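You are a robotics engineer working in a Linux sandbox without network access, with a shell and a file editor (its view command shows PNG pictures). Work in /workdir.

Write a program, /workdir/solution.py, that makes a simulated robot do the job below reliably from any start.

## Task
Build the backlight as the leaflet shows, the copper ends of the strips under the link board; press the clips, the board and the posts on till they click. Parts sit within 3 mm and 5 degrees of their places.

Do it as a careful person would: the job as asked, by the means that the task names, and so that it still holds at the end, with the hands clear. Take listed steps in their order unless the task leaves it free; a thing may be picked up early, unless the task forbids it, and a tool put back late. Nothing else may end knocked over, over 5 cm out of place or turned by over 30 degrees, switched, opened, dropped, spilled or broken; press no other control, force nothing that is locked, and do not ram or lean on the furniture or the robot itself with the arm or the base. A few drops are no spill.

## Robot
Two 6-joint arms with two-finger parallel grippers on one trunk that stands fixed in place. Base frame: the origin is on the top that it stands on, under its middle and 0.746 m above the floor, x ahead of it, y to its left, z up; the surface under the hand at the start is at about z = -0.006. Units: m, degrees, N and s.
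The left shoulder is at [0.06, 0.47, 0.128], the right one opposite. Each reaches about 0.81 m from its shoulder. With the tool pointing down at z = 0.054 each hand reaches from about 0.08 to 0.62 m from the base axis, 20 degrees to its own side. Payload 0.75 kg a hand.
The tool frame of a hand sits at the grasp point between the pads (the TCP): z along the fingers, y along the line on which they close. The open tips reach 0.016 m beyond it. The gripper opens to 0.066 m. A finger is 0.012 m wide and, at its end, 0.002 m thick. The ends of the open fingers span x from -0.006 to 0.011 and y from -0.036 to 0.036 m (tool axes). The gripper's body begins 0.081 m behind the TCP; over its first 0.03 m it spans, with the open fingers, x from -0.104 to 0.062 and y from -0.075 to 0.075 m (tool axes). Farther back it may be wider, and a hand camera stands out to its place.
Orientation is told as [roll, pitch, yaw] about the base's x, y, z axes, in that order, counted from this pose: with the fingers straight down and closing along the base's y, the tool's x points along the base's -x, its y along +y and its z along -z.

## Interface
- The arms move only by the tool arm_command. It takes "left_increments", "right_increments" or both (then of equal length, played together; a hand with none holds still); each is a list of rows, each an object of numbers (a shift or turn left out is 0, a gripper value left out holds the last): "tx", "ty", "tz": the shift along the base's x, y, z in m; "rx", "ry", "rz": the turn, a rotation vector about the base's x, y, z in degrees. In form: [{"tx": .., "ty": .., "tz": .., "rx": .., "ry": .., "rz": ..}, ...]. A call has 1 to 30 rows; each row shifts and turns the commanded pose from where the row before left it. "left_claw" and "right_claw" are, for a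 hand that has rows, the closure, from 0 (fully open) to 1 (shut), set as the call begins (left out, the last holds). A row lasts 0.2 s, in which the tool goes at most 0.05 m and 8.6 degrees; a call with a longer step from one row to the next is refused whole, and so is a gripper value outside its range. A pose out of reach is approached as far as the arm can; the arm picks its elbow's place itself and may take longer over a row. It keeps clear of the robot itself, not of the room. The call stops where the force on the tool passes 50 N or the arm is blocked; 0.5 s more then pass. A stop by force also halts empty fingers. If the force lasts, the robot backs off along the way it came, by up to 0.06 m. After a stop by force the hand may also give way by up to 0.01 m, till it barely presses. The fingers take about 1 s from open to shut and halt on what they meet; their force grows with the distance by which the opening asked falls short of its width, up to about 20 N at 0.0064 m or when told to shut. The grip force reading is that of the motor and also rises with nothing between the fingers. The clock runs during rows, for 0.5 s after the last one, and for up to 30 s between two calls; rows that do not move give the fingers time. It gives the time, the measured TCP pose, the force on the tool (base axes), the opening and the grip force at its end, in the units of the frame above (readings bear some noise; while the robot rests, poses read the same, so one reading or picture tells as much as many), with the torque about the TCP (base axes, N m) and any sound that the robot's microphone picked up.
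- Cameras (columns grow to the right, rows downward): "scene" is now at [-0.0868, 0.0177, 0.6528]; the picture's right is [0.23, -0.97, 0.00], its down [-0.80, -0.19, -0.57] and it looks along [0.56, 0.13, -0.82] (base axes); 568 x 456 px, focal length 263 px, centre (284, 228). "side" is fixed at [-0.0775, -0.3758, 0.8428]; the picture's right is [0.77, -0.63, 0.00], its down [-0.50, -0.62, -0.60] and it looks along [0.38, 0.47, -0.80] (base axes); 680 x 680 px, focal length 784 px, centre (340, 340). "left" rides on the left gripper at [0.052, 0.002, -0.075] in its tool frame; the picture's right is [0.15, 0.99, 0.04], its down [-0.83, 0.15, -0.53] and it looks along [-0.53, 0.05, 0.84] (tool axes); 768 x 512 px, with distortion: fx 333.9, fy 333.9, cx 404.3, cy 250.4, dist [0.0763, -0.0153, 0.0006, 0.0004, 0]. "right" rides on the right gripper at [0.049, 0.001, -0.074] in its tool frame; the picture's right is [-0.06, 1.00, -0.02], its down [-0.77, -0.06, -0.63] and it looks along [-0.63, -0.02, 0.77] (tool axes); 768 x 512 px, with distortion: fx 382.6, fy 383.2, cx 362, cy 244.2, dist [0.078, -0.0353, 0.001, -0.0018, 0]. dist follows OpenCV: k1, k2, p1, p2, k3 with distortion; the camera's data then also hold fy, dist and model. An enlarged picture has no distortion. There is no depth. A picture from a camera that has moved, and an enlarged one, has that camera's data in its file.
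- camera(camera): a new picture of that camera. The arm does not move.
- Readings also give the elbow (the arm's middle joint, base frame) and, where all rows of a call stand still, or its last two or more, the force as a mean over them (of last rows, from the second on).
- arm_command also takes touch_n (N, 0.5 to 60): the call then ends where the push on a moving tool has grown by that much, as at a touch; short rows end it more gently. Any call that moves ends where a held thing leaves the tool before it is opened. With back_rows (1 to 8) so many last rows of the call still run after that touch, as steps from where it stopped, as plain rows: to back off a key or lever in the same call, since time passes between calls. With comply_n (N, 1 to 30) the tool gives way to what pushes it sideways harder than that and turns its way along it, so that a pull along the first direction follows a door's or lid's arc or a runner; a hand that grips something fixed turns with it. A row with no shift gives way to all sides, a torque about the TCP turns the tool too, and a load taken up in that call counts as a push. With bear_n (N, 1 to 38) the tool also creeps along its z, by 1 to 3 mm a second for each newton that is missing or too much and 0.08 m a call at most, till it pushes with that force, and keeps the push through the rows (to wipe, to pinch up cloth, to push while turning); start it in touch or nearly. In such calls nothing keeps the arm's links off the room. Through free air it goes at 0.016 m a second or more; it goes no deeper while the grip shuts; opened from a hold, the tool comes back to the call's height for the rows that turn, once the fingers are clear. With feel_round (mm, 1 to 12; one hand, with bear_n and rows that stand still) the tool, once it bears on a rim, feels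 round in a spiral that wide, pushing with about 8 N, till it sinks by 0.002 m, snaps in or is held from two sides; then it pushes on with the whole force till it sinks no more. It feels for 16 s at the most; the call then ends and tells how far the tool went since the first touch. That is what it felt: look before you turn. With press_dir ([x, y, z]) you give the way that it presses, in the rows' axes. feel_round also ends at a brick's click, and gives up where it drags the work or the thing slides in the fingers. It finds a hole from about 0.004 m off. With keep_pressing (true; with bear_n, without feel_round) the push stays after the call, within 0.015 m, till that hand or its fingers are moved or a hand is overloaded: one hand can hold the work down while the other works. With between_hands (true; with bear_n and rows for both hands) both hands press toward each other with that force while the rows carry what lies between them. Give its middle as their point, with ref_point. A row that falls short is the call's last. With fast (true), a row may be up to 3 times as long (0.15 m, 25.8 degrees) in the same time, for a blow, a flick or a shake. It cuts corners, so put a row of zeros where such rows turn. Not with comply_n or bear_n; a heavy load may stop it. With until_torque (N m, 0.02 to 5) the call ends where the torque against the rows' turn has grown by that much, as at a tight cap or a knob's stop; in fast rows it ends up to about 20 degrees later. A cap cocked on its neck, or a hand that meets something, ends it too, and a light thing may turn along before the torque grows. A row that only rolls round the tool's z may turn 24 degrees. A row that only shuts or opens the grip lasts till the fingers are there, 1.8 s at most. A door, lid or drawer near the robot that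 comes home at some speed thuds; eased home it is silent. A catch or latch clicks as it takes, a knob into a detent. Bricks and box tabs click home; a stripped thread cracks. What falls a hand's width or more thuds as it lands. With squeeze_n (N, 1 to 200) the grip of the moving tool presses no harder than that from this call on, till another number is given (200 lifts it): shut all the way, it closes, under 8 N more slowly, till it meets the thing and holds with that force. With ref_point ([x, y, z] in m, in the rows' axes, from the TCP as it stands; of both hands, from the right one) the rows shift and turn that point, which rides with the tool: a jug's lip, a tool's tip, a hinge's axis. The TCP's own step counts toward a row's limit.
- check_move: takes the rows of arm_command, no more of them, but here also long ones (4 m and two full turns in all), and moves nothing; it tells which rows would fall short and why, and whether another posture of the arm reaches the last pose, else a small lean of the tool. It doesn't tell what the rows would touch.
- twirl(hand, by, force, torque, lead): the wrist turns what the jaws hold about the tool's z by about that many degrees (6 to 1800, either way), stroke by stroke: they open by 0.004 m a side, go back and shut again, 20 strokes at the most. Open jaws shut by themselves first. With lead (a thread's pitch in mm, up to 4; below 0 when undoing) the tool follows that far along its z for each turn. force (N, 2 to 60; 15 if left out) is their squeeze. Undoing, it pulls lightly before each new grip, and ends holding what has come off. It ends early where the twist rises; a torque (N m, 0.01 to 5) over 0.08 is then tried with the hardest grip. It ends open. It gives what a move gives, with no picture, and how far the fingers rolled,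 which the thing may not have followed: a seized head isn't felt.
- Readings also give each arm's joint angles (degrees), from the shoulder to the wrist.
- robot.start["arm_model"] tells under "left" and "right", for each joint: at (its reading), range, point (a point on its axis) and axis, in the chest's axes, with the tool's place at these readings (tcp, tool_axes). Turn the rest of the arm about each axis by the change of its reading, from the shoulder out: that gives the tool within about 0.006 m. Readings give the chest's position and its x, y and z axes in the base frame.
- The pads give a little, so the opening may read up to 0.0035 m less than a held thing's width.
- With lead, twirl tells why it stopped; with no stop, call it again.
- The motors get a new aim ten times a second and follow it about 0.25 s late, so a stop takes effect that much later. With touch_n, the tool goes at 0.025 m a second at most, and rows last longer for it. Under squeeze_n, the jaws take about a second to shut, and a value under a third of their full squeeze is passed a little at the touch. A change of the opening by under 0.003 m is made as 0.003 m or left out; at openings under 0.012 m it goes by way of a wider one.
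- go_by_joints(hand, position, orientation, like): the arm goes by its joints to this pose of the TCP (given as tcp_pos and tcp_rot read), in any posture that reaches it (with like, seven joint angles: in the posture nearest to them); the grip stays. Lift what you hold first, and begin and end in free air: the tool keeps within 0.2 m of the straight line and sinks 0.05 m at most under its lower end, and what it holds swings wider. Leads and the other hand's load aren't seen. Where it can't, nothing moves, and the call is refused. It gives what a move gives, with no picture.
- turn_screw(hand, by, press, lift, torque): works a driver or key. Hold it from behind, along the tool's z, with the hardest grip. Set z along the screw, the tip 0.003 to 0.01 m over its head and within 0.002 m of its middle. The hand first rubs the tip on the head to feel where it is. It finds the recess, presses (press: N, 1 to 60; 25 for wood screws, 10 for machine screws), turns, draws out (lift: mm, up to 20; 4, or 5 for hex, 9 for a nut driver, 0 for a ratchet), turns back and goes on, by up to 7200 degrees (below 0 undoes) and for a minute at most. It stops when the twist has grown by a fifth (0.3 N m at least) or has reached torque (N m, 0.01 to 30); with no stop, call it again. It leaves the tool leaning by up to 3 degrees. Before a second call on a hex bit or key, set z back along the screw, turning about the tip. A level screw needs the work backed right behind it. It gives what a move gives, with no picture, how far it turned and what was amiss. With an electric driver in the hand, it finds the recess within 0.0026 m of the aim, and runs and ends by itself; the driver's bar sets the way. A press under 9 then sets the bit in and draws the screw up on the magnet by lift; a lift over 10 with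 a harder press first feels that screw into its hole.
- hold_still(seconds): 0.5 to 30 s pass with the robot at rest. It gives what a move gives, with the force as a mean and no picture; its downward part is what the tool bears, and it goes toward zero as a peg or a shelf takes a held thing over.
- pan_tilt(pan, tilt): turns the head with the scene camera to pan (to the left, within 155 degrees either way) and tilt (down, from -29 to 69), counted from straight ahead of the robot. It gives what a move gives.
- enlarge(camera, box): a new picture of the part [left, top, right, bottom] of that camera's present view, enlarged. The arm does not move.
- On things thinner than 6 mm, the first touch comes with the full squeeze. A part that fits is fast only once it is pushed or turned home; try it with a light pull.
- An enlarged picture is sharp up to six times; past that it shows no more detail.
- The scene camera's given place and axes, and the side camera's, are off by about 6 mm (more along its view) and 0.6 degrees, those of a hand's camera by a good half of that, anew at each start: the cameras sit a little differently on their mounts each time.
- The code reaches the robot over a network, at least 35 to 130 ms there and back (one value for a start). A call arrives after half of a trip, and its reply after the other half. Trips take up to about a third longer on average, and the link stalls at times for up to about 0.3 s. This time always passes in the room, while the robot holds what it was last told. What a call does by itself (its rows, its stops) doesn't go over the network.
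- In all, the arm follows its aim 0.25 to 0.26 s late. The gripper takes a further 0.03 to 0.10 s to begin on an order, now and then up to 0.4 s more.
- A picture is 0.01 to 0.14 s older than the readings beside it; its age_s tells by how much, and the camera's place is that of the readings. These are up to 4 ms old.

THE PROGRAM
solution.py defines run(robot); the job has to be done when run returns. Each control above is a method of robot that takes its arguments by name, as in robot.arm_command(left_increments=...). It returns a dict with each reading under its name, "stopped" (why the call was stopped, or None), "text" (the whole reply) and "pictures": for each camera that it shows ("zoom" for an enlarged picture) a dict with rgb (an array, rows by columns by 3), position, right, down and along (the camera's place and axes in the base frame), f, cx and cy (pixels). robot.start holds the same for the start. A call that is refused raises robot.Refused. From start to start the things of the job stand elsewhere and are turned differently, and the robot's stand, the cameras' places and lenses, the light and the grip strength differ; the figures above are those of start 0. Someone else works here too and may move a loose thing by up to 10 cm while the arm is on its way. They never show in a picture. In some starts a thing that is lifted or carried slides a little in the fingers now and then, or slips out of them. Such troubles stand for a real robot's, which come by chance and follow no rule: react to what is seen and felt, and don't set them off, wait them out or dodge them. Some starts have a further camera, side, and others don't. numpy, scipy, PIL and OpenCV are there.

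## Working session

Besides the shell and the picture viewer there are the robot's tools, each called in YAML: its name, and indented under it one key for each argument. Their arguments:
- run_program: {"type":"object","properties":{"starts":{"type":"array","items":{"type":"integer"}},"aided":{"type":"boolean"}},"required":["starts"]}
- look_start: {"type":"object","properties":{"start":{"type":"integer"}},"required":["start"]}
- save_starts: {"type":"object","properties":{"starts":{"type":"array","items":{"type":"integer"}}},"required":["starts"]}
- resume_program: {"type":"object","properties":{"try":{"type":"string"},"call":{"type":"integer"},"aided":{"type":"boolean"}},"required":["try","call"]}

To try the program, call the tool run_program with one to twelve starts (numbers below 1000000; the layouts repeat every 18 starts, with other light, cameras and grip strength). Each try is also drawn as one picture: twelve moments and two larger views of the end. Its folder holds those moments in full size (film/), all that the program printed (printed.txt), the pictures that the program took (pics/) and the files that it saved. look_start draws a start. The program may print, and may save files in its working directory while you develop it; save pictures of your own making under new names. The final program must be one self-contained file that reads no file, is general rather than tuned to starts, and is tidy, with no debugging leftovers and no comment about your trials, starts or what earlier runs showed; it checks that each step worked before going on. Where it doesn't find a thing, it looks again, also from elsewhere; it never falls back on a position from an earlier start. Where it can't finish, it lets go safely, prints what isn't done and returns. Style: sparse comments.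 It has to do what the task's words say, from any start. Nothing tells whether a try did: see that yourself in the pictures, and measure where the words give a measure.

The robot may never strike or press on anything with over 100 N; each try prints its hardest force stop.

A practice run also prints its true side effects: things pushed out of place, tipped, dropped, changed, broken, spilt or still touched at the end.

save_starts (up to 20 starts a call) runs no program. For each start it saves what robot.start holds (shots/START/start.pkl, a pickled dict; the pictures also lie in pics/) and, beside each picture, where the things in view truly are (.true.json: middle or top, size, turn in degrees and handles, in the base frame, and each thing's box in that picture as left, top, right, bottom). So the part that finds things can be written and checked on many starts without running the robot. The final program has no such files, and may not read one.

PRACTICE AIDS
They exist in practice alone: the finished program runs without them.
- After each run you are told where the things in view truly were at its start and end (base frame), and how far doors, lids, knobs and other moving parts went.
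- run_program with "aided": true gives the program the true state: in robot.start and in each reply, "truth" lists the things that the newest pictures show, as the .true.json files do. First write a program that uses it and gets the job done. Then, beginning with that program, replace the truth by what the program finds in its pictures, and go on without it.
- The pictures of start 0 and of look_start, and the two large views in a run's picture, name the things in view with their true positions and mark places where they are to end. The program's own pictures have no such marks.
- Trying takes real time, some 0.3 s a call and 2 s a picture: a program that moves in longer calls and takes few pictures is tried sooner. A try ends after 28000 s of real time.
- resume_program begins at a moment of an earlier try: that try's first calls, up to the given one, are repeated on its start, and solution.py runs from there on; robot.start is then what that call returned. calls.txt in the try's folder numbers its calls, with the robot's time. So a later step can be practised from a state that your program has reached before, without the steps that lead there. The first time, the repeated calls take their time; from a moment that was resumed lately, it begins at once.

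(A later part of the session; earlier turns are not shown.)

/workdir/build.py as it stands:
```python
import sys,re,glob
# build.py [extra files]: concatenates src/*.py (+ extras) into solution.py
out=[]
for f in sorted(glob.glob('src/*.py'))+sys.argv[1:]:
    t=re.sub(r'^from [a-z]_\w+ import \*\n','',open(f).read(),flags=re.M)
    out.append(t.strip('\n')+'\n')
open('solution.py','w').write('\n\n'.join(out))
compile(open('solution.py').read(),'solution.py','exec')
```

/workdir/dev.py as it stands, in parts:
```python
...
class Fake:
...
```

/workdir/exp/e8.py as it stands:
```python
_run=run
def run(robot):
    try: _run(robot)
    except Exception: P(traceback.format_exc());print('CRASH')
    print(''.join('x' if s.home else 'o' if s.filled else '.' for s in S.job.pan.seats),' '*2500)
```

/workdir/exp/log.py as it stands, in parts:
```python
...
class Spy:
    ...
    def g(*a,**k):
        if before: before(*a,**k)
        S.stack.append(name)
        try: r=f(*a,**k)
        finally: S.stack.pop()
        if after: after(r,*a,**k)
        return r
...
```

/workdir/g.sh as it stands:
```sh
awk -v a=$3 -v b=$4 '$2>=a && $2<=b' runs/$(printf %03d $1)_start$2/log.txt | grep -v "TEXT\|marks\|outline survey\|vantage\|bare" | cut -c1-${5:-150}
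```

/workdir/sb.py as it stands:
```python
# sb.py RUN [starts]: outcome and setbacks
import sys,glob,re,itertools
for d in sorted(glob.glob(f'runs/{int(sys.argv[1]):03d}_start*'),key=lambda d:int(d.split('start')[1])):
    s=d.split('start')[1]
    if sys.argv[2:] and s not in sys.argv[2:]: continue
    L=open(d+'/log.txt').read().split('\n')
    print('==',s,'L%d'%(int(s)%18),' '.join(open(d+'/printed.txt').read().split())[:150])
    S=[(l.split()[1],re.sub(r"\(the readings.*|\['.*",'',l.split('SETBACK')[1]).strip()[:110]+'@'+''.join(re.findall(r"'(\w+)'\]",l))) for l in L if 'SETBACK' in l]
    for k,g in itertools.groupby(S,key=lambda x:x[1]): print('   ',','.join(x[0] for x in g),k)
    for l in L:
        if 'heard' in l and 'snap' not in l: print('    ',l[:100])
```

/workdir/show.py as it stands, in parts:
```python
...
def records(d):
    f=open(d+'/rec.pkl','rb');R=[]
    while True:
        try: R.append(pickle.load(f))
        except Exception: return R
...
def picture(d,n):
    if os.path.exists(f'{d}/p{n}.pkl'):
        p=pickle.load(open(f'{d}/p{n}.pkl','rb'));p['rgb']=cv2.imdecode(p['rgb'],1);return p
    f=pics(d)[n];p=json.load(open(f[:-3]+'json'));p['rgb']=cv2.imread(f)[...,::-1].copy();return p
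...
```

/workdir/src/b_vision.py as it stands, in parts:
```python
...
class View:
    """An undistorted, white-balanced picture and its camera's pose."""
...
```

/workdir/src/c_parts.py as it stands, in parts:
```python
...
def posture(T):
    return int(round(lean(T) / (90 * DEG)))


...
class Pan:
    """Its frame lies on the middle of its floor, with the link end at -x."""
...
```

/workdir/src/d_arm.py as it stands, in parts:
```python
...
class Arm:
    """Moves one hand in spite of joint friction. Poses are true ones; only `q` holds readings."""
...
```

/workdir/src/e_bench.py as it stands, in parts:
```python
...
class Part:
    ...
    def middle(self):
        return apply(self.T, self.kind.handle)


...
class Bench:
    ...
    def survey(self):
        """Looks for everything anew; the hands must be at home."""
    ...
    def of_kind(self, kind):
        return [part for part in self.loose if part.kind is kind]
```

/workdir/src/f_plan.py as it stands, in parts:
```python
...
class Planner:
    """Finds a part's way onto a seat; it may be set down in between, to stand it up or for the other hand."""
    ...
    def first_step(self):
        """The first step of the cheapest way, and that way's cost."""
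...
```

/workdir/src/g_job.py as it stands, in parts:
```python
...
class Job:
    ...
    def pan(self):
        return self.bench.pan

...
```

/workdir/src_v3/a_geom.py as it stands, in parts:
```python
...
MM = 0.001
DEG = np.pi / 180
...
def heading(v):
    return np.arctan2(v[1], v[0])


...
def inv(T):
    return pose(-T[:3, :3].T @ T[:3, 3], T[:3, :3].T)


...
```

```bash
cd /workdir && cat > t18.py <<'EOF'
# t18.py RUN [starts]: plans the whole job offline from the first logged survey
from show import *
def bench_at(d,i=0):
    s=int(d.split('start')[1])
    R=[r for r in records(d) if r['what']=='scene' and 'survey' in r['where']];g=[R[i-3:i+1] for i in range(3,len(R)) if i+1==len(R) or R[i+1]['n']>R[i]['n']+1][i]
    r=g[0];f=Fake(s%18,[picture(d,x['n']) for x in g]);B=Bench(f,[Arm(f,'left'),Arm(f,'right')]);B.wide=View(picture(d,r['n']));B.lift=r['lift'];B.pan=Pan(r['scale'],r['pan'])
    for a,b in zip(B.pan.seats,r['filled']): a.filled=b
    B.find_pan=lambda:0;B.survey();return B
if __name__=='__main__':
  for d in sorted(glob.glob(f'runs/{int(sys.argv[1]):03d}_start*')):
    s=d.split('start')[1]
    if sys.argv[2:] and s not in sys.argv[2:]: continue
    B=bench_at(d);o=[];t0=time.time()
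    for k in B.pan.kinds:
        for p in B.of_kind(k):
            w=k.name[0]+str(posture(p.T))+':';at=p.middle[:2]/MM;h=heading(p.T[:,2])/DEG
            for n in range(9):
                c,m=Planner(B,p).first_step()
                if m is None: w+='X(%d,%d,%d)'%(*at,h);break
                if m.action=='take': w+='%s%d'%(m.arm.name[0].upper(),c);m.arm.load=p;m.arm.held=inv(m.tool)@m.T
                else: m.arm.load=None
                p.T=m.T
                if m.action=='fit': m.seat.filled=True;break
            for a in B.arms: a.load=None
            B.loose.remove(p);o.append(w)
    print(s,'%.0fs'%(time.time()-t0),*o)
EOF
python3 t18.py 12 26 24 28
```

```text
24 45s s0:L1 s0:L1 s0:L2 c0:R0 c0:R1 c0:L4 c0:R4 c0:L5 c1:R13L3 b0:R7L0 p1:R11R1 p1:R9R1 p0:R5 p1:R15L2 p1:R17L10L0
26 43s s0:L1 s0:L1 s0:L1 c0:R0 c0:R0 c0:R1 c0:R7L0 c0:R7L0 c0:R7L0 b0:R6L0 p1:R10R0 p1:R10R0 p1:R14L2 p1:R13L2 p1:R33R10L2
28 29s s0:L2 s0:L1 s0:L2 c0:R2 c0:L3 c0:R4 c0:R7L0 c0:R7L0 c0:R7L0 b0:R6L0 p1:R11L0 p1:R21L0 p1:R11L0 p0:L6 p1:R12L0
```

```bash
cd /workdir && python3 build.py exp/log.py exp/e8.py && grep -n "is_at\|evidence(" solution.py
```

```text
(no output)
```

run_program:
  starts: [30,31,32,33,34,35,37,39,41,43,44,46]

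```text
start 30: the program ran to its end; ended at 2086 s after 1211 calls; force stops 0; side effects: none; picture: runs/013_start30/film.png
truly, at the start (base frame, m): backlight pan middle [0.355, 0.043, 0.005], turned -86.0 degrees; backlight strip middle [0.333, 0.37, 0.009], turned -179.0 degrees; backlight strip middle [0.343, 0.313, 0.009], turned 179.0 degrees; backlight strip middle [0.312, 0.272, 0.009], turned -176.0 degrees; black strip clip middle [0.36, -0.201, 0.003], turned 58.0 degrees; black strip clip middle [0.312, -0.203, 0.003], turned 48.0 degrees; black strip clip middle [0.43, -0.334, 0.003], turned -109.0 degrees; black strip clip middle [0.338, -0.294, 0.003], turned -29.0 degrees; black strip clip middle [0.411, -0.307, 0.003], turned 154.0 degrees; black strip clip middle [0.36, -0.381, 0.003], turned 123.0 degrees; white diffuser post middle [0.344, -0.342, 0.003], turned 147.0 degrees; white diffuser post middle [0.425, -0.395, 0.003], turned -56.0 degrees; white diffuser post middle [0.429, -0.272, 0.01], turned -50.0 degrees; white diffuser post middle [0.393, -0.224, 0.003], turned -151.0 degrees; white diffuser post middle [0.516, -0.166, -0.001], turned -34.0 degrees; green link board middle [0.48, -0.297, 0.007], turned -171.0 degrees
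truly, at the end (base frame, m): backlight pan middle [0.346, 0.029, 0.005], turned -84.0 degrees; backlight strip middle [0.41, 0.034, 0.01], turned -84.0 degrees; backlight strip middle [0.283, 0.02, 0.01], turned -84.0 degrees; backlight strip middle [0.346, 0.027, 0.01], turned -83.0 degrees; black strip clip middle [0.276, 0.079, 0.014], turned 100.0 degrees; black strip clip middle [0.418, -0.041, 0.014], turned -36.0 degrees; black strip clip middle [0.34, 0.087, 0.014], turned -4.0 degrees; black strip clip middle [0.291, -0.056, 0.014], turned -175.0 degrees; black strip clip middle [0.403, 0.094, 0.014], turned -156.0 degrees; black strip clip middle [0.355, -0.048, 0.014], turned 39.0 degrees; white diffuser post middle [0.321, -0.033, 0.013], turned 144.0 degrees; white diffuser post middle [0.371, 0.09, 0.013], turned -151.0 degrees; white diffuser post middle [0.312, 0.044, 0.013], turned 150.0 degrees; white diffuser post middle [0.389, -0.064, 0.013], turned -78.0 degrees; white diffuser post middle [0.388, 0.007, 0.013], turned 97.0 degrees; green link board middle [0.332, 0.154, 0.018], turned -84.0 degrees

start 31: the program ran to its end; ended at 1371 s after 747 calls; force stops 0; side effects: none; picture: runs/013_start31/film.png
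truly, at the start (base frame, m): backlight pan middle [0.295, 0.108, 0.002], turned -93.0 degrees; backlight strip middle [0.319, 0.427, 0.008], turned -7.0 degrees; backlight strip middle [0.32, 0.39, 0.008], turned -8.0 degrees; backlight strip middle [0.323, 0.352, 0.008], turned 174.0 degrees; black strip clip middle [0.242, -0.084, 0.001], turned 39.0 degrees; black strip clip middle [0.238, -0.191, 0.001], turned 140.0 degrees; black strip clip middle [0.307, -0.241, 0.001], turned 100.0 degrees; black strip clip middle [0.371, -0.281, 0.001], turned -145.0 degrees; black strip clip middle [0.223, -0.247, 0.001], turned 123.0 degrees; black strip clip middle [0.287, -0.218, 0.001], turned -78.0 degrees; white diffuser post middle [0.321, -0.213, 0.001], turned 16.0 degrees; white diffuser post middle [0.259, -0.242, 0.001], turned -72.0 degrees; white diffuser post middle [0.313, -0.115, 0.001], turned 33.0 degrees; white diffuser post middle [0.281, -0.137, 0.001], turned 122.0 degrees; white diffuser post middle [0.224, -0.121, 0.001], turned -39.0 degrees; green link board middle [0.366, -0.188, 0.005], turned -172.0 degrees
truly, at the end (base frame, m): backlight pan middle [0.299, 0.11, 0.002], turned -93.0 degrees; backlight strip middle [0.237, 0.111, 0.007], turned -93.0 degrees; backlight strip middle [0.36, 0.104, 0.007], turned -93.0 degrees; backlight strip middle [0.299, 0.108, 0.007], turned -93.0 degrees; black strip clip middle [0.241, 0.169, 0.011], turned -54.0 degrees; black strip clip middle [0.356, 0.032, 0.011], turned 65.0 degrees; black strip clip middle [0.294, 0.035, 0.011], turned 21.0 degrees; black strip clip middle [0.302, 0.166, 0.011], turned -178.0 degrees; black strip clip middle [0.233, 0.039, 0.011], turned -15.0 degrees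; black strip clip middle [0.363, 0.162, 0.011], turned -98.0 degrees; white diffuser post middle [0.328, 0.089, 0.01], turned 81.0 degrees; white diffuser post middle [0.333, 0.164, 0.01], turned 142.0 degrees; white diffuser post middle [0.265, 0.056, 0.01], turned 50.0 degrees; white diffuser post middle [0.324, 0.015, 0.01], turned 111.0 degrees; white diffuser post middle [0.269, 0.13, 0.01], turned -60.0 degrees; green link board middle [0.306, 0.231, 0.015], turned 87.0 degrees

start 32: the program ran to its end; ended at 1441 s after 787 calls; force stops 0; side effects: none; picture: runs/013_start32/film.png
truly, at the start (base frame, m): backlight pan middle [0.295, 0.094, 0.006], turned -6.0 degrees; backlight strip middle [0.361, 0.408, 0.01], turned 178.0 degrees; backlight strip middle [0.348, 0.375, 0.01], turned 177.0 degrees; backlight strip middle [0.354, 0.321, 0.01], turned 171.0 degrees; black strip clip middle [0.265, -0.128, 0.004], turned -73.0 degrees; black strip clip middle [0.236, -0.183, 0.004], turned 96.0 degrees; black strip clip middle [0.235, -0.232, 0.004], turned -59.0 degrees; black strip clip middle [0.311, -0.225, 0.004], turned -154.0 degrees; black strip clip middle [0.209, -0.268, 0.004], turned 169.0 degrees; black strip clip middle [0.291, -0.247, 0.004], turned -13.0 degrees; white diffuser post middle [0.312, -0.146, 0.003], turned -178.0 degrees; white diffuser post middle [0.273, -0.185, 0.003], turned -107.0 degrees; white diffuser post middle [0.252, -0.102, -0.001], turned -102.0 degrees; white diffuser post middle [0.359, -0.332, -0.001], turned -102.0 degrees; white diffuser post middle [0.312, -0.323, -0.001], turned -70.0 degrees; green link board middle [0.322, -0.275, 0.008], turned 100.0 degrees
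truly, at the end (base frame, m): backlight pan middle [0.295, 0.094, 0.006], turned -6.0 degrees; backlight strip middle [0.305, 0.165, 0.012], turned -6.0 degrees; backlight strip middle [0.297, 0.093, 0.012], turned -6.0 degrees; backlight strip middle [0.289, 0.023, 0.012], turned -6.0 degrees; black strip clip middle [0.381, 0.085, 0.016], turned 128.0 degrees; black strip clip middle [0.373, 0.014, 0.016], turned 0.0 degrees; black strip clip middle [0.238, 0.172, 0.016], turned 37.0 degrees; black strip clip middle [0.389, 0.155, 0.016], turned -176.0 degrees; black strip clip middle [0.222, 0.031, 0.016], turned -35.0 degrees; black strip clip middle [0.23, 0.101, 0.016], turned 72.0 degrees; white diffuser post middle [0.406, 0.118, 0.015], turned -177.0 degrees; white diffuser post middle [0.355, 0.052, 0.015], turned 133.0 degrees; white diffuser post middle [0.234, 0.137, 0.015], turned 95.0 degrees; white diffuser post middle [0.269, 0.061, 0.015], turned 37.0 degrees; green link board middle [0.155, 0.11, 0.021], turned 173.0 degrees; screen cloth middle [0.345, 0.581, 0.01], its own corners [[0.281, 0.642, -0.007], [0.277, 0.56, -0.007], [0.312, 0.505, -0.007], [0.343, 0.62, 0.033]], 19% lying open

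start 33: the program ran to its end; ended at 1473 s after 883 calls; force stops 0; side effects: none; picture: runs/013_start33/film.png
truly, at the start (base frame, m): backlight pan middle [0.322, 0.121, 0.004], turned -90.0 degrees; backlight strip middle [0.334, 0.462, 0.008], turned -168.0 degrees; backlight strip middle [0.331, 0.409, 0.008], turned -176.0 degrees; backlight strip middle [0.361, 0.362, 0.008], turned 180.0 degrees; black strip clip middle [0.283, -0.125, 0.002], turned 19.0 degrees; black strip clip middle [0.243, -0.108, 0.002], turned 173.0 degrees; black strip clip middle [0.334, -0.164, 0.002], turned -118.0 degrees; black strip clip middle [0.238, -0.148, 0.002], turned 157.0 degrees; black strip clip middle [0.311, -0.107, 0.002], turned 35.0 degrees; black strip clip middle [0.218, -0.073, -0.002], turned 81.0 degrees; white diffuser post middle [0.367, -0.128, 0.009], turned -164.0 degrees; white diffuser post middle [0.289, -0.155, 0.001], turned -105.0 degrees; white diffuser post middle [0.349, -0.192, 0.009], turned -65.0 degrees; white diffuser post middle [0.206, -0.199, -0.003], turned -155.0 degrees; white diffuser post middle [0.336, -0.289, -0.003], turned -74.0 degrees; green link board middle [0.353, -0.232, 0.006], turned 81.0 degrees
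truly, at the end (base frame, m): backlight pan middle [0.323, 0.122, 0.004], turned -89.0 degrees; backlight strip middle [0.39, 0.121, 0.009], turned -89.0 degrees; backlight strip middle [0.257, 0.119, 0.009], turned -89.0 degrees; backlight strip middle [0.323, 0.12, 0.009], turned -89.0 degrees; black strip clip middle [0.39, 0.183, 0.013], turned -174.0 degrees; black strip clip middle [0.391, 0.041, 0.013], turned 76.0 degrees; black strip clip middle [0.324, 0.041, 0.013], turned 88.0 degrees; black strip clip middle [0.256, 0.182, 0.013], turned -39.0 degrees; black strip clip middle [0.257, 0.04, 0.013], turned -119.0 degrees; black strip clip middle [0.323, 0.183, 0.013], turned -114.0 degrees; white diffuser post middle [0.357, 0.102, 0.012], turned 173.0 degrees; white diffuser post middle [0.358, 0.021, 0.012], turned 37.0 degrees; white diffuser post middle [0.291, 0.061, 0.012], turned 132.0 degrees; white diffuser post middle [0.356, 0.183, 0.012], turned 65.0 degrees; white diffuser post middle [0.29, 0.142, 0.012], turned 70.0 degrees; green link board middle [0.322, 0.254, 0.018], turned 91.0 degrees

start 34: the program ran to its end; ended at 1212 s after 673 calls; force stops 0; side effects: none; picture: runs/013_start34/film.png
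truly, at the start (base frame, m): backlight pan middle [0.315, 0.056, 0.01], turned -92.0 degrees; backlight strip middle [0.34, 0.387, 0.014], turned -179.0 degrees; backlight strip middle [0.325, 0.349, 0.014], turned 180.0 degrees; backlight strip middle [0.35, 0.281, 0.014], turned -174.0 degrees; black strip clip middle [0.206, -0.15, 0.004], turned 18.0 degrees; black strip clip middle [0.206, -0.268, 0.008], turned 55.0 degrees; black strip clip middle [0.2, -0.32, 0.008], turned -96.0 degrees; black strip clip middle [0.254, -0.292, 0.008], turned 18.0 degrees; black strip clip middle [0.25, -0.188, 0.008], turned 77.0 degrees; black strip clip middle [0.267, -0.243, 0.008], turned -132.0 degrees; white diffuser post middle [0.318, -0.208, 0.007], turned 176.0 degrees; white diffuser post middle [0.325, -0.154, 0.003], turned 72.0 degrees; white diffuser post middle [0.315, -0.262, 0.007], turned 25.0 degrees; white diffuser post middle [0.358, -0.191, 0.007], turned 72.0 degrees; white diffuser post middle [0.461, -0.17, 0.004], turned -16.0 degrees; green link board middle [0.304, -0.339, 0.012], turned 89.0 degrees
truly, at the end (base frame, m): backlight pan middle [0.314, 0.055, 0.01], turned -92.0 degrees; backlight strip middle [0.245, 0.056, 0.015], turned -92.0 degrees; backlight strip middle [0.315, 0.052, 0.015], turned -92.0 degrees; backlight strip middle [0.383, 0.05, 0.015], turned -92.0 degrees; black strip clip middle [0.317, 0.117, 0.02], turned 45.0 degrees; black strip clip middle [0.247, 0.12, 0.02], turned -40.0 degrees; black strip clip middle [0.386, 0.115, 0.02], turned -54.0 degrees; black strip clip middle [0.242, -0.027, 0.02], turned -179.0 degrees; black strip clip middle [0.311, -0.029, 0.02], turned -61.0 degrees; black strip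 clip middle [0.38, -0.032, 0.02], turned -178.0 degrees; white diffuser post middle [0.345, -0.051, 0.018], turned 112.0 degrees; white diffuser post middle [0.351, 0.116, 0.018], turned 171.0 degrees; white diffuser post middle [0.277, -0.007, 0.018], turned 80.0 degrees; white diffuser post middle [0.28, 0.077, 0.018], turned -4.0 degrees; white diffuser post middle [0.348, 0.032, 0.018], turned 95.0 degrees; green link board middle [0.319, 0.191, 0.024], turned 88.0 degrees

start 35: the program ran to its end; ended at 1171 s after 628 calls; force stops 0; side effects: none; picture: runs/013_start35/film.png
truly, at the start (base frame, m): backlight pan middle [0.281, 0.029, 0.004], turned -93.0 degrees; backlight strip middle [0.305, 0.361, 0.009], turned 176.0 degrees; backlight strip middle [0.313, 0.322, 0.009], turned 177.0 degrees; backlight strip middle [0.323, 0.269, 0.009], turned 178.0 degrees; black strip clip middle [0.278, -0.157, -0.001], turned -145.0 degrees; black strip clip middle [0.187, -0.149, -0.001], turned -9.0 degrees; black strip clip middle [0.202, -0.204, 0.003], turned 106.0 degrees; black strip clip middle [0.24, -0.158, -0.001], turned -54.0 degrees; black strip clip middle [0.229, -0.216, 0.003], turned 124.0 degrees; black strip clip middle [0.171, -0.307, 0.003], turned 26.0 degrees; white diffuser post middle [0.317, -0.221, 0.009], turned 78.0 degrees; white diffuser post middle [0.159, -0.344, 0.003], turned -13.0 degrees; white diffuser post middle [0.286, -0.291, 0.009], turned 110.0 degrees; white diffuser post middle [0.392, -0.278, 0.002], turned 74.0 degrees; white diffuser post middle [0.327, -0.385, -0.002], turned 51.0 degrees; green link board middle [0.263, -0.351, 0.007], turned 87.0 degrees
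truly, at the end (base frame, m): backlight pan middle [0.281, 0.029, 0.004], turned -93.0 degrees; backlight strip middle [0.281, 0.027, 0.009], turned -93.0 degrees; backlight strip middle [0.219, 0.03, 0.009], turned -93.0 degrees; backlight strip middle [0.343, 0.023, 0.009], turned -93.0 degrees; black strip clip middle [0.215, -0.043, 0.013], turned -8.0 degrees; black strip clip middle [0.277, -0.046, 0.013], turned -162.0 degrees; black strip clip middle [0.222, 0.088, 0.013], turned -123.0 degrees; black strip clip middle [0.346, 0.081, 0.013], turned -86.0 degrees; black strip clip middle [0.338, -0.05, 0.013], turned 75.0 degrees; black strip clip middle [0.284, 0.085, 0.013], turned -84.0 degrees; white diffuser post middle [0.247, -0.026, 0.011], turned -60.0 degrees; white diffuser post middle [0.315, 0.083, 0.011], turned 166.0 degrees; white diffuser post middle [0.311, 0.008, 0.011], turned 77.0 degrees; white diffuser post middle [0.306, -0.067, 0.011], turned 114.0 degrees; white diffuser post middle [0.251, 0.049, 0.011], turned 93.0 degrees; green link board middle [0.288, 0.15, 0.017], turned 86.0 degrees

start 37: the program ran to its end; ended at 1553 s after 877 calls; force stops 0; side effects: none; picture: runs/013_start37/film.png
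truly, at the start (base frame, m): backlight pan middle [0.292, 0.069, 0.006], turned -96.0 degrees; backlight strip middle [0.334, 0.392, 0.011], turned 175.0 degrees; backlight strip middle [0.333, 0.341, 0.011], turned 179.0 degrees; backlight strip middle [0.363, 0.297, 0.011], turned -178.0 degrees; black strip clip middle [0.178, -0.193, 0.004], turned 51.0 degrees; black strip clip middle [0.201, -0.329, 0.004], turned -77.0 degrees; black strip clip middle [0.257, -0.275, 0.004], turned -58.0 degrees; black strip clip middle [0.181, -0.308, 0.004], turned 140.0 degrees; black strip clip middle [0.273, -0.25, 0.004], turned 166.0 degrees; black strip clip middle [0.158, -0.324, 0.004], turned -113.0 degrees; white diffuser post middle [0.198, -0.244, 0.004], turned -77.0 degrees; white diffuser post middle [0.222, -0.184, 0.004], turned -90.0 degrees; white diffuser post middle [0.251, -0.312, 0.004], turned 175.0 degrees; white diffuser post middle [0.281, -0.365, 0.0], turned -64.0 degrees; white diffuser post middle [0.406, -0.33, 0.0], turned -78.0 degrees; green link board middle [0.246, -0.146, 0.001], turned -94.0 degrees
truly, at the end (base frame, m): backlight pan middle [0.293, 0.07, 0.006], turned -95.0 degrees; backlight strip middle [0.225, 0.074, 0.011], turned -96.0 degrees; backlight strip middle [0.292, 0.067, 0.011], turned -95.0 degrees; backlight strip middle [0.359, 0.062, 0.011], turned -96.0 degrees; black strip clip middle [0.352, -0.019, 0.016], turned -15.0 degrees; black strip clip middle [0.298, 0.131, 0.016], turned -58.0 degrees; black strip clip middle [0.231, 0.137, 0.016], turned 87.0 degrees; black strip clip middle [0.285, -0.012, 0.016], turned 73.0 degrees; black strip clip middle [0.366, 0.124, 0.016], turned -155.0 degrees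; black strip clip middle [0.217, -0.006, 0.016], turned 30.0 degrees; white diffuser post middle [0.261, 0.093, 0.014], turned -85.0 degrees; white diffuser post middle [0.316, -0.036, 0.014], turned -175.0 degrees; white diffuser post middle [0.253, 0.012, 0.014], turned 121.0 degrees; white diffuser post middle [0.324, 0.046, 0.014], turned 158.0 degrees; white diffuser post middle [0.332, 0.128, 0.014], turned 177.0 degrees; green link board middle [0.305, 0.202, 0.02], turned 85.0 degrees

start 39: the program ran to its end; ended at 1057 s after 577 calls; force stops 0; side effects: none; picture: runs/013_start39/film.png
truly, at the start (base frame, m): backlight pan middle [0.329, 0.098, 0.01], turned -95.0 degrees; backlight strip middle [0.376, 0.408, 0.016], turned -180.0 degrees; backlight strip middle [0.382, 0.366, 0.016], turned 175.0 degrees; backlight strip middle [0.382, 0.331, 0.016], turned 176.0 degrees; black strip clip middle [0.197, -0.186, 0.009], turned -12.0 degrees; black strip clip middle [0.207, -0.108, 0.005], turned 136.0 degrees; black strip clip middle [0.238, -0.192, 0.009], turned -50.0 degrees; black strip clip middle [0.259, -0.104, 0.005], turned 117.0 degrees; black strip clip middle [0.312, -0.123, 0.005], turned 12.0 degrees; black strip clip middle [0.255, -0.277, 0.009], turned -66.0 degrees; white diffuser post middle [0.332, -0.2, 0.015], turned 39.0 degrees; white diffuser post middle [0.226, -0.234, 0.009], turned 169.0 degrees; white diffuser post middle [0.179, -0.271, 0.009], turned 116.0 degrees; white diffuser post middle [0.374, -0.324, 0.009], turned -77.0 degrees; white diffuser post middle [0.485, -0.226, 0.004], turned -116.0 degrees; green link board middle [0.273, -0.322, 0.013], turned 79.0 degrees
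truly, at the end (base frame, m): backlight pan middle [0.329, 0.098, 0.01], turned -95.0 degrees; backlight strip middle [0.328, 0.096, 0.015], turned -95.0 degrees; backlight strip middle [0.264, 0.102, 0.015], turned -95.0 degrees; backlight strip middle [0.392, 0.091, 0.015], turned -95.0 degrees; black strip clip middle [0.334, 0.156, 0.02], turned 73.0 degrees; black strip clip middle [0.27, 0.162, 0.02], turned 57.0 degrees; black strip clip middle [0.322, 0.02, 0.02], turned -130.0 degrees; black strip clip middle [0.398, 0.151, 0.02], turned -128.0 degrees; black strip clip middle [0.386, 0.015, 0.02], turned -82.0 degrees; black strip clip middle [0.258, 0.026, 0.02], turned 159.0 degrees; white diffuser post middle [0.292, 0.043, 0.018], turned -101.0 degrees; white diffuser post middle [0.298, 0.12, 0.018], turned 127.0 degrees; white diffuser post middle [0.352, -0.002, 0.018], turned 153.0 degrees; white diffuser post middle [0.359, 0.076, 0.018], turned -117.0 degrees; white diffuser post middle [0.366, 0.153, 0.018], turned -31.0 degrees; green link board middle [0.339, 0.224, 0.024], turned 85.0 degrees

start 41: the program ran to its end; ended at 1361 s after 807 calls; force stops 0; side effects: none; picture: runs/013_start41/film.png
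truly, at the start (base frame, m): backlight pan middle [0.254, 0.057, 0.008], turned -94.0 degrees; backlight strip middle [0.319, 0.386, 0.014], turned 178.0 degrees; backlight strip middle [0.317, 0.341, 0.014], turned 179.0 degrees; backlight strip middle [0.316, 0.296, 0.014], turned 178.0 degrees; black strip clip middle [0.166, -0.197, 0.007], turned -7.0 degrees; black strip clip middle [0.199, -0.222, 0.007], turned -156.0 degrees; black strip clip middle [0.214, -0.278, 0.007], turned -105.0 degrees; black strip clip middle [0.257, -0.285, 0.007], turned 46.0 degrees; black strip clip middle [0.162, -0.286, 0.007], turned -98.0 degrees; black strip clip middle [0.172, -0.227, 0.007], turned -175.0 degrees; white diffuser post middle [0.19, -0.136, 0.002], turned 103.0 degrees; white diffuser post middle [0.229, -0.171, 0.006], turned 131.0 degrees; white diffuser post middle [0.288, -0.254, 0.013], turned -31.0 degrees; white diffuser post middle [0.395, -0.222, 0.002], turned 68.0 degrees; white diffuser post middle [0.291, -0.162, 0.006], turned -100.0 degrees; green link board middle [0.269, -0.327, 0.01], turned 85.0 degrees
truly, at the end (base frame, m): backlight pan middle [0.228, 0.095, 0.008], turned -92.0 degrees; backlight strip middle [0.228, 0.093, 0.013], turned -92.0 degrees; backlight strip middle [0.291, 0.092, 0.013], turned -92.0 degrees; backlight strip middle [0.164, 0.095, 0.013], turned -91.0 degrees; black strip clip middle [0.23, 0.153, 0.018], turned 37.0 degrees; black strip clip middle [0.166, 0.155, 0.018], turned -158.0 degrees; black strip clip middle [0.29, 0.016, 0.018], turned 164.0 degrees; black strip clip middle [0.294, 0.151, 0.018], turned -79.0 degrees; black strip clip middle [0.226, 0.018, 0.018], turned 124.0 degrees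; black strip clip middle [0.162, 0.019, 0.018], turned 34.0 degrees; white diffuser post middle [0.262, 0.152, 0.016], turned -39.0 degrees; white diffuser post middle [0.194, 0.038, 0.016], turned 61.0 degrees; white diffuser post middle [0.257, -0.003, 0.016], turned -109.0 degrees; white diffuser post middle [0.259, 0.075, 0.016], turned -123.0 degrees; white diffuser post middle [0.197, 0.115, 0.016], turned 34.0 degrees; green link board middle [0.232, 0.221, 0.022], turned 88.0 degrees

start 43: the program ran to its end; ended at 632 s after 460 calls; force stops 6, the hardest at 62 N; side effects: none; picture: runs/013_start43/film.png
truly, at the start (base frame, m): backlight pan middle [0.311, 0.089, 0.009], turned 176.0 degrees; backlight strip middle [0.332, 0.416, 0.014], turned -11.0 degrees; backlight strip middle [0.342, 0.375, 0.014], turned -10.0 degrees; backlight strip middle [0.314, 0.301, 0.014], turned 173.0 degrees; black strip clip middle [0.355, -0.185, 0.007], turned 138.0 degrees; black strip clip middle [0.264, -0.208, 0.007], turned -49.0 degrees; black strip clip middle [0.294, -0.092, 0.003], turned 29.0 degrees; black strip clip middle [0.26, -0.095, 0.003], turned -65.0 degrees; black strip clip middle [0.361, -0.127, 0.007], turned -41.0 degrees; black strip clip middle [0.319, -0.25, 0.007], turned 52.0 degrees; white diffuser post middle [0.356, -0.24, 0.006], turned -54.0 degrees; white diffuser post middle [0.385, -0.156, 0.014], turned 117.0 degrees; white diffuser post middle [0.265, -0.247, 0.006], turned -158.0 degrees; white diffuser post middle [0.23, -0.297, 0.002], turned -111.0 degrees; white diffuser post middle [0.411, -0.127, 0.006], turned -31.0 degrees; green link board middle [0.421, -0.251, 0.008], turned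 115.0 degrees
truly, at the end (base frame, m): backlight pan middle [0.311, 0.089, 0.009], turned 176.0 degrees; backlight strip middle [0.309, 0.002, 0.011], turned 177.0 degrees; backlight strip middle [0.313, 0.159, 0.014], turned 176.0 degrees; backlight strip middle [0.309, 0.089, 0.014], turned 177.0 degrees; black strip clip middle [0.355, -0.185, 0.007], turned 138.0 degrees; black strip clip middle [0.264, -0.208, 0.007], turned -49.0 degrees; black strip clip middle [0.294, -0.092, 0.003], turned 29.0 degrees; black strip clip middle [0.26, -0.095, 0.003], turned -65.0 degrees; black strip clip middle [0.361, -0.127, 0.007], turned -41.0 degrees; black strip clip middle [0.319, -0.25, 0.007], turned 52.0 degrees; white diffuser post middle [0.356, -0.24, 0.006], turned -54.0 degrees; white diffuser post middle [0.385, -0.156, 0.014], turned 117.0 degrees; white diffuser post middle [0.265, -0.247, 0.006], turned -158.0 degrees; white diffuser post middle [0.23, -0.297, 0.002], turned -111.0 degrees; white diffuser post middle [0.411, -0.127, 0.006], turned -31.0 degrees; green link board middle [0.421, -0.251, 0.008], turned 115.0 degrees

start 44: the program ran to its end; ended at 1429 s after 753 calls; force stops 0; side effects: none; picture: runs/013_start44/film.png
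truly, at the start (base frame, m): backlight pan middle [0.31, 0.085, 0.004], turned -94.0 degrees; backlight strip middle [0.395, 0.43, 0.01], turned 165.0 degrees; backlight strip middle [0.376, 0.377, 0.01], turned 169.0 degrees; backlight strip middle [0.39, 0.324, 0.01], turned 177.0 degrees; black strip clip middle [0.265, -0.194, 0.002], turned -5.0 degrees; black strip clip middle [0.252, -0.17, 0.002], turned 49.0 degrees; black strip clip middle [0.356, -0.171, 0.002], turned 82.0 degrees; black strip clip middle [0.332, -0.206, 0.002], turned -167.0 degrees; black strip clip middle [0.217, -0.235, 0.002], turned 113.0 degrees; black strip clip middle [0.302, -0.221, 0.002], turned 174.0 degrees; white diffuser post middle [0.238, -0.107, -0.002], turned -20.0 degrees; white diffuser post middle [0.318, -0.145, 0.002], turned -83.0 degrees; white diffuser post middle [0.228, -0.279, 0.002], turned -112.0 degrees; white diffuser post middle [0.441, -0.16, 0.002], turned 82.0 degrees; white diffuser post middle [0.463, -0.126, -0.002], turned -41.0 degrees; green link board middle [0.328, -0.265, 0.006], turned 73.0 degrees
truly, at the end (base frame, m): backlight pan middle [0.31, 0.088, 0.004], turned -94.0 degrees; backlight strip middle [0.309, 0.086, 0.009], turned -94.0 degrees; backlight strip middle [0.243, 0.091, 0.009], turned -94.0 degrees; backlight strip middle [0.376, 0.082, 0.009], turned -94.0 degrees; black strip clip middle [0.381, 0.145, 0.014], turned -25.0 degrees; black strip clip middle [0.304, 0.007, 0.014], turned -106.0 degrees; black strip clip middle [0.371, 0.003, 0.014], turned -13.0 degrees; black strip clip middle [0.247, 0.154, 0.014], turned -67.0 degrees; black strip clip middle [0.314, 0.149, 0.014], turned 140.0 degrees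; black strip clip middle [0.237, 0.012, 0.014], turned 33.0 degrees; white diffuser post middle [0.347, 0.147, 0.012], turned 175.0 degrees; white diffuser post middle [0.336, -0.015, 0.012], turned 171.0 degrees; white diffuser post middle [0.272, 0.03, 0.012], turned 3.0 degrees; white diffuser post middle [0.342, 0.066, 0.012], turned 90.0 degrees; white diffuser post middle [0.277, 0.111, 0.012], turned -76.0 degrees; green link board middle [0.319, 0.22, 0.018], turned 86.0 degrees

start 46: the program ran to its end; ended at 1167 s after 632 calls; force stops 0; side effects: none; picture: runs/013_start46/film.png
truly, at the start (base frame, m): backlight pan middle [0.35, 0.153, 0.012], turned -85.0 degrees; backlight strip middle [0.341, 0.505, 0.018], turned 170.0 degrees; backlight strip middle [0.343, 0.44, 0.018], turned 177.0 degrees; backlight strip middle [0.344, 0.388, 0.018], turned 178.0 degrees; black strip clip middle [0.307, -0.065, 0.011], turned -139.0 degrees; black strip clip middle [0.383, -0.088, 0.011], turned -87.0 degrees; black strip clip middle [0.3, -0.183, 0.011], turned 74.0 degrees; black strip clip middle [0.284, -0.206, 0.011], turned -78.0 degrees; black strip clip middle [0.364, -0.119, 0.011], turned 120.0 degrees; black strip clip middle [0.356, -0.15, 0.011], turned 146.0 degrees; white diffuser post middle [0.419, -0.049, 0.017], turned 63.0 degrees; white diffuser post middle [0.39, -0.133, 0.01], turned 112.0 degrees; white diffuser post middle [0.327, -0.092, 0.01], turned 151.0 degrees; white diffuser post middle [0.359, -0.238, 0.01], turned 113.0 degrees; white diffuser post middle [0.431, -0.085, 0.01], turned 148.0 degrees; green link board middle [0.411, -0.216, 0.014], turned 92.0 degrees
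truly, at the end (base frame, m): backlight pan middle [0.346, 0.156, 0.012], turned -85.0 degrees; backlight strip middle [0.283, 0.148, 0.017], turned -85.0 degrees; backlight strip middle [0.347, 0.154, 0.017], turned -85.0 degrees; backlight strip middle [0.411, 0.159, 0.017], turned -85.0 degrees; black strip clip middle [0.405, 0.219, 0.021], turned 0.0 degrees; black strip clip middle [0.417, 0.083, 0.021], turned -123.0 degrees; black strip clip middle [0.353, 0.078, 0.021], turned -69.0 degrees; black strip clip middle [0.341, 0.214, 0.021], turned 17.0 degrees; black strip clip middle [0.277, 0.208, 0.021], turned -67.0 degrees; black strip clip middle [0.289, 0.073, 0.021], turned 16.0 degrees; white diffuser post middle [0.373, 0.217, 0.02], turned 177.0 degrees; white diffuser post middle [0.387, 0.061, 0.02], turned -104.0 degrees; white diffuser post middle [0.38, 0.139, 0.02], turned -61.0 degrees; white diffuser post middle [0.313, 0.172, 0.02], turned 77.0 degrees; white diffuser post middle [0.319, 0.095, 0.02], turned -145.0 degrees; green link board middle [0.336, 0.282, 0.025], turned 95.0 degrees
```

```bash
cd /workdir; cp -r src src_v4; python3 sb.py 13
```

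```text
== 30 L12 Not fitted: 1 x post, because the post is not where it was seen. xxxxxxxxxxxx.xx
    346 the pan is not where it was@approach
    355 the clip does not sit on its pins@secure
    400 the clip does not go onto its pins@fit
    442 the pan is not where it was@approach
    451 the clip does not sit on its pins@secure
    492 the clip does not go onto its pins@fit
    559 the clip is not where it was seen@inspect
    610 the clip does not go onto its pins@fit
    652,658,663,668 no hand can bring a clip to its seat@choose
    930 the post does not click@secure
    1145 the post does not sit on its pins@secure
    1155,1165,1174,1183,1192,1201,1210 the post is not where it was seen@inspect
== 31 L13 xxxxxxxxxxxxxxx
== 32 L14 xxxxxxxxxxxxxxx
    95 the fingers cannot get at the strip@take
== 33 L15 xxxxxxxxxxxxxxx
    46 the pan is not where it was@sight
    503 the post is not where it was seen@inspect
    552 the post does not sit on its pins@secure
    561 the post is not where it was seen@inspect
    580 the fingers did not get the post@take
    589,598 the post is not where it was seen@inspect
    695 the post does not click@secure
    798 the fingers did not get the post@take
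    857 the post does not click@secure
== 34 L16 xxxxxxxxxxxxxxx
== 35 L17 xxxxxxxxxxxxxxx
    566 the post is not where it was seen@inspect
== 37 L1 xxxxxxxxxxxxxxx
    295 the clip is not where it was seen@inspect
== 39 L3 xxxxxxxxxxxxxxx
== 41 L5 xxxxxxxxxxxxxxx
    232,258 a pin is not where it was@aim
    296 the pan is not where it was@approach
    305 the clip does not sit on its pins@secure
    692,715 the fingers cannot get at the post@take
    740 the fingers did not get the post@take
== 43 L7 Not fitted: 1 x strip, 6 x clip, 1 x board, 5 x post, because no loose strip is to be found. xx.............
    88 the strip does not sit on its pins@secure
    217 no loose strip is to be found@hunt
    218 stopped in row 5 (right hand): the force on the tool passed its limit at 60 N@travel
    295 no loose strip is to be found@hunt
    296 stopped in row 4 (right hand): the force on the tool passed its limit at 50 N@travel
    297 stopped in row 4 (right hand): the force on the tool passed its limit at 58 N@travel
    374 no loose strip is to be found@hunt
    375 stopped in row 5 (right hand): the force on the tool passed its limit at 62 N@travel
    452 no loose strip is to be found@hunt
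    453,454 stopped in row 4 (right hand): the force on the tool passed its limit at 50 N@travel
== 44 L8 xxxxxxxxxxxxxxx
    61,70,79,89,99,109,146,156 the pan is not where it was@approach
    336 the clip is not where it was seen@inspect
    688 the fingers cannot get at the post@take
== 46 L10 xxxxxxxxxxxxxxx
    39,45 the pan is not where it was@sight
    575 the fingers did not get the post@take
```

```bash
cd /workdir; sh g.sh 13 43 52 96; python3 show.py 13 43 55-88 c=3 s=.6
```

```text
  78  52 SURVEY scale 1.061 [303.4 84.0] s0(346,375)79 s0(336,416)79 s0(303,303)77 b1(418,-254)71 c0(315,-258)84 c0(260,-215)84 c0(356,-133)84 c0(254,
  78  52 STEP strip 0 take left [339.4 415.9] pitch 0 q [-10.0 15.0 120.0 -1.0 43.0 1.0] 
  86  55    search strip 0.38 [7.0 -9.0 0.0][0.0 0.0 0.0]
  86  55    outline inspect strip 0.70 [6.4 -0.5 -5.0][1.7 -2.3 -0.5]
  86  55    outline inspect strip 0.65 [3.5 0.1 -1.9][1.7 -3.3 0.2]
  86  55    outline inspect strip 0.62 [4.9 -0.6 -2.4][0.6 -3.2 -1.0]
  86  55    outline inspect strip 0.65 [3.5 0.3 -1.9][1.7 -3.3 1.2]
  90  57    settled 0 [-0.4 -0.2 0.6][0.1 -0.0 0.0]
  93  59    settled 2 [0.1 -0.4 0.9][0.3 0.8 0.0]
  94  60   took w-1.1 True
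  94  60 STEP strip 0 fit left [285.1 15.3] pitch 3 q [-64.0 45.0 67.0 1.0 63.0 120.0] seat 2
 102  63    search strip 0.23 [4.0 0.6 0.0][0.0 0.0 3.0]
 102  63    hold [-0.1 -0.7 -0.2][-0.7 -0.2 0.3] 0.56 0.55
 102  63    outline approach x 1.00 [-0.2 -0.1 -0.2][-0.1 0.0 0.0]
 105  64    settled 0 [0.9 1.2 -1.9][-0.2 -0.3 -0.2]
 105  65    search strip 0.27 [-1.0 1.2 0.0][0.0 0.0 1.0]
 105  65    hold [-0.0 -0.0 -0.1][-0.0 0.1 -0.0] 0.54 0.56
 105  65    outline aim x 1.00 [0.0 0.3 0.0][-0.0 0.0 0.0]
 107  66    settled 1 [-1.7 -0.3 -1.0][0.0 0.2 -0.0]
 113  71    settled 5 [-0.5 0.0 0.7][0.6 -0.0 0.0]
 115  72    sink [1.2 -0.2 7.7][0.7 -0.3 0.1] F [-0.1 2.5 1.6] w18.0
 116  73    sink [-0.1 -0.7 6.2][0.6 0.1 -0.2] F [-0.7 3.1 1.8] w18.0
 118  74    sink [0.2 -0.8 3.4][0.8 0.1 0.1] F [-3.0 5.8 3.1] w18.0
 119  75    sink [0.3 -0.8 3.3][0.8 0.1 0.0] F [-4.0 5.8 4.5] w18.0
 120  76    sink [0.4 -1.1 3.4][0.8 0.1 0.0] F [-2.4 3.5 2.6] w18.0
 125  77    stir [1.6 -2.1 3.5][0.7 -0.2 -0.0] F [1.7 -2.0 7.8] w18.0
 126  78    sink [1.5 -1.7 3.5][0.8 -0.1 -0.1] F [-1.6 2.4 4.2] w18.0
 128  79    sink [1.2 -1.5 3.4][0.9 -0.2 -0.1] F [-0.5 2.2 4.7] w18.0
 132  80    stir [1.4 -3.8 3.4][0.4 -0.1 0.1] F [0.3 -1.2 7.0] w18.0
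 133  81    sink [0.8 -2.4 3.4][0.9 0.0 0.1] F [1.5 -2.0 6.7] w18.0
 133  81    engaged True [0.8 -2.4 3.4][0.9 0.0 0.1] F [1.5 -2.0 6.7] w18.0
 135  82    bear 3 [0.8 -2.4 3.3][0.9 0.0 0.0] F [-0.9 -0.3 7.6] w18.0
 136  83    bear 0 [1.1 -2.8 3.5][0.7 -0.0 -0.0] F [-1.4 2.9 1.1] w18.0
 139  85 FITTED strip True False
 139  85 STEP strip 0 secure - pitch 0
 142  88    outline approach x 0.75 [-0.2 -0.4 0.2][-0.2 0.1 -0.0]
 142  88    search strip 0.46 [2.0 -1.0 0.0][0.0 0.0 0.0]
 142  88    outline is_seated strip 0.33 [3.0 0.9 0.2][-0.0 0.2 0.4]
 142  88   seated False
 142  88 SETBACK the strip does not sit on its pins ['add', 'secure']
 149  94 SURVEY scale 1.061 [303.4 84.0] s0(297,301)86 s0(339,372)84 b1(418,-255)68 c0(260,-215)84 c0(316,-258)84 c0(356,-133)84 c0(254,-102)83 c0(288
 149  94 STEP strip 0 take left [300.5 301.2] pitch 0 q [-34.0 14.0 117.0 -1.0 47.0 -26.0] 
```

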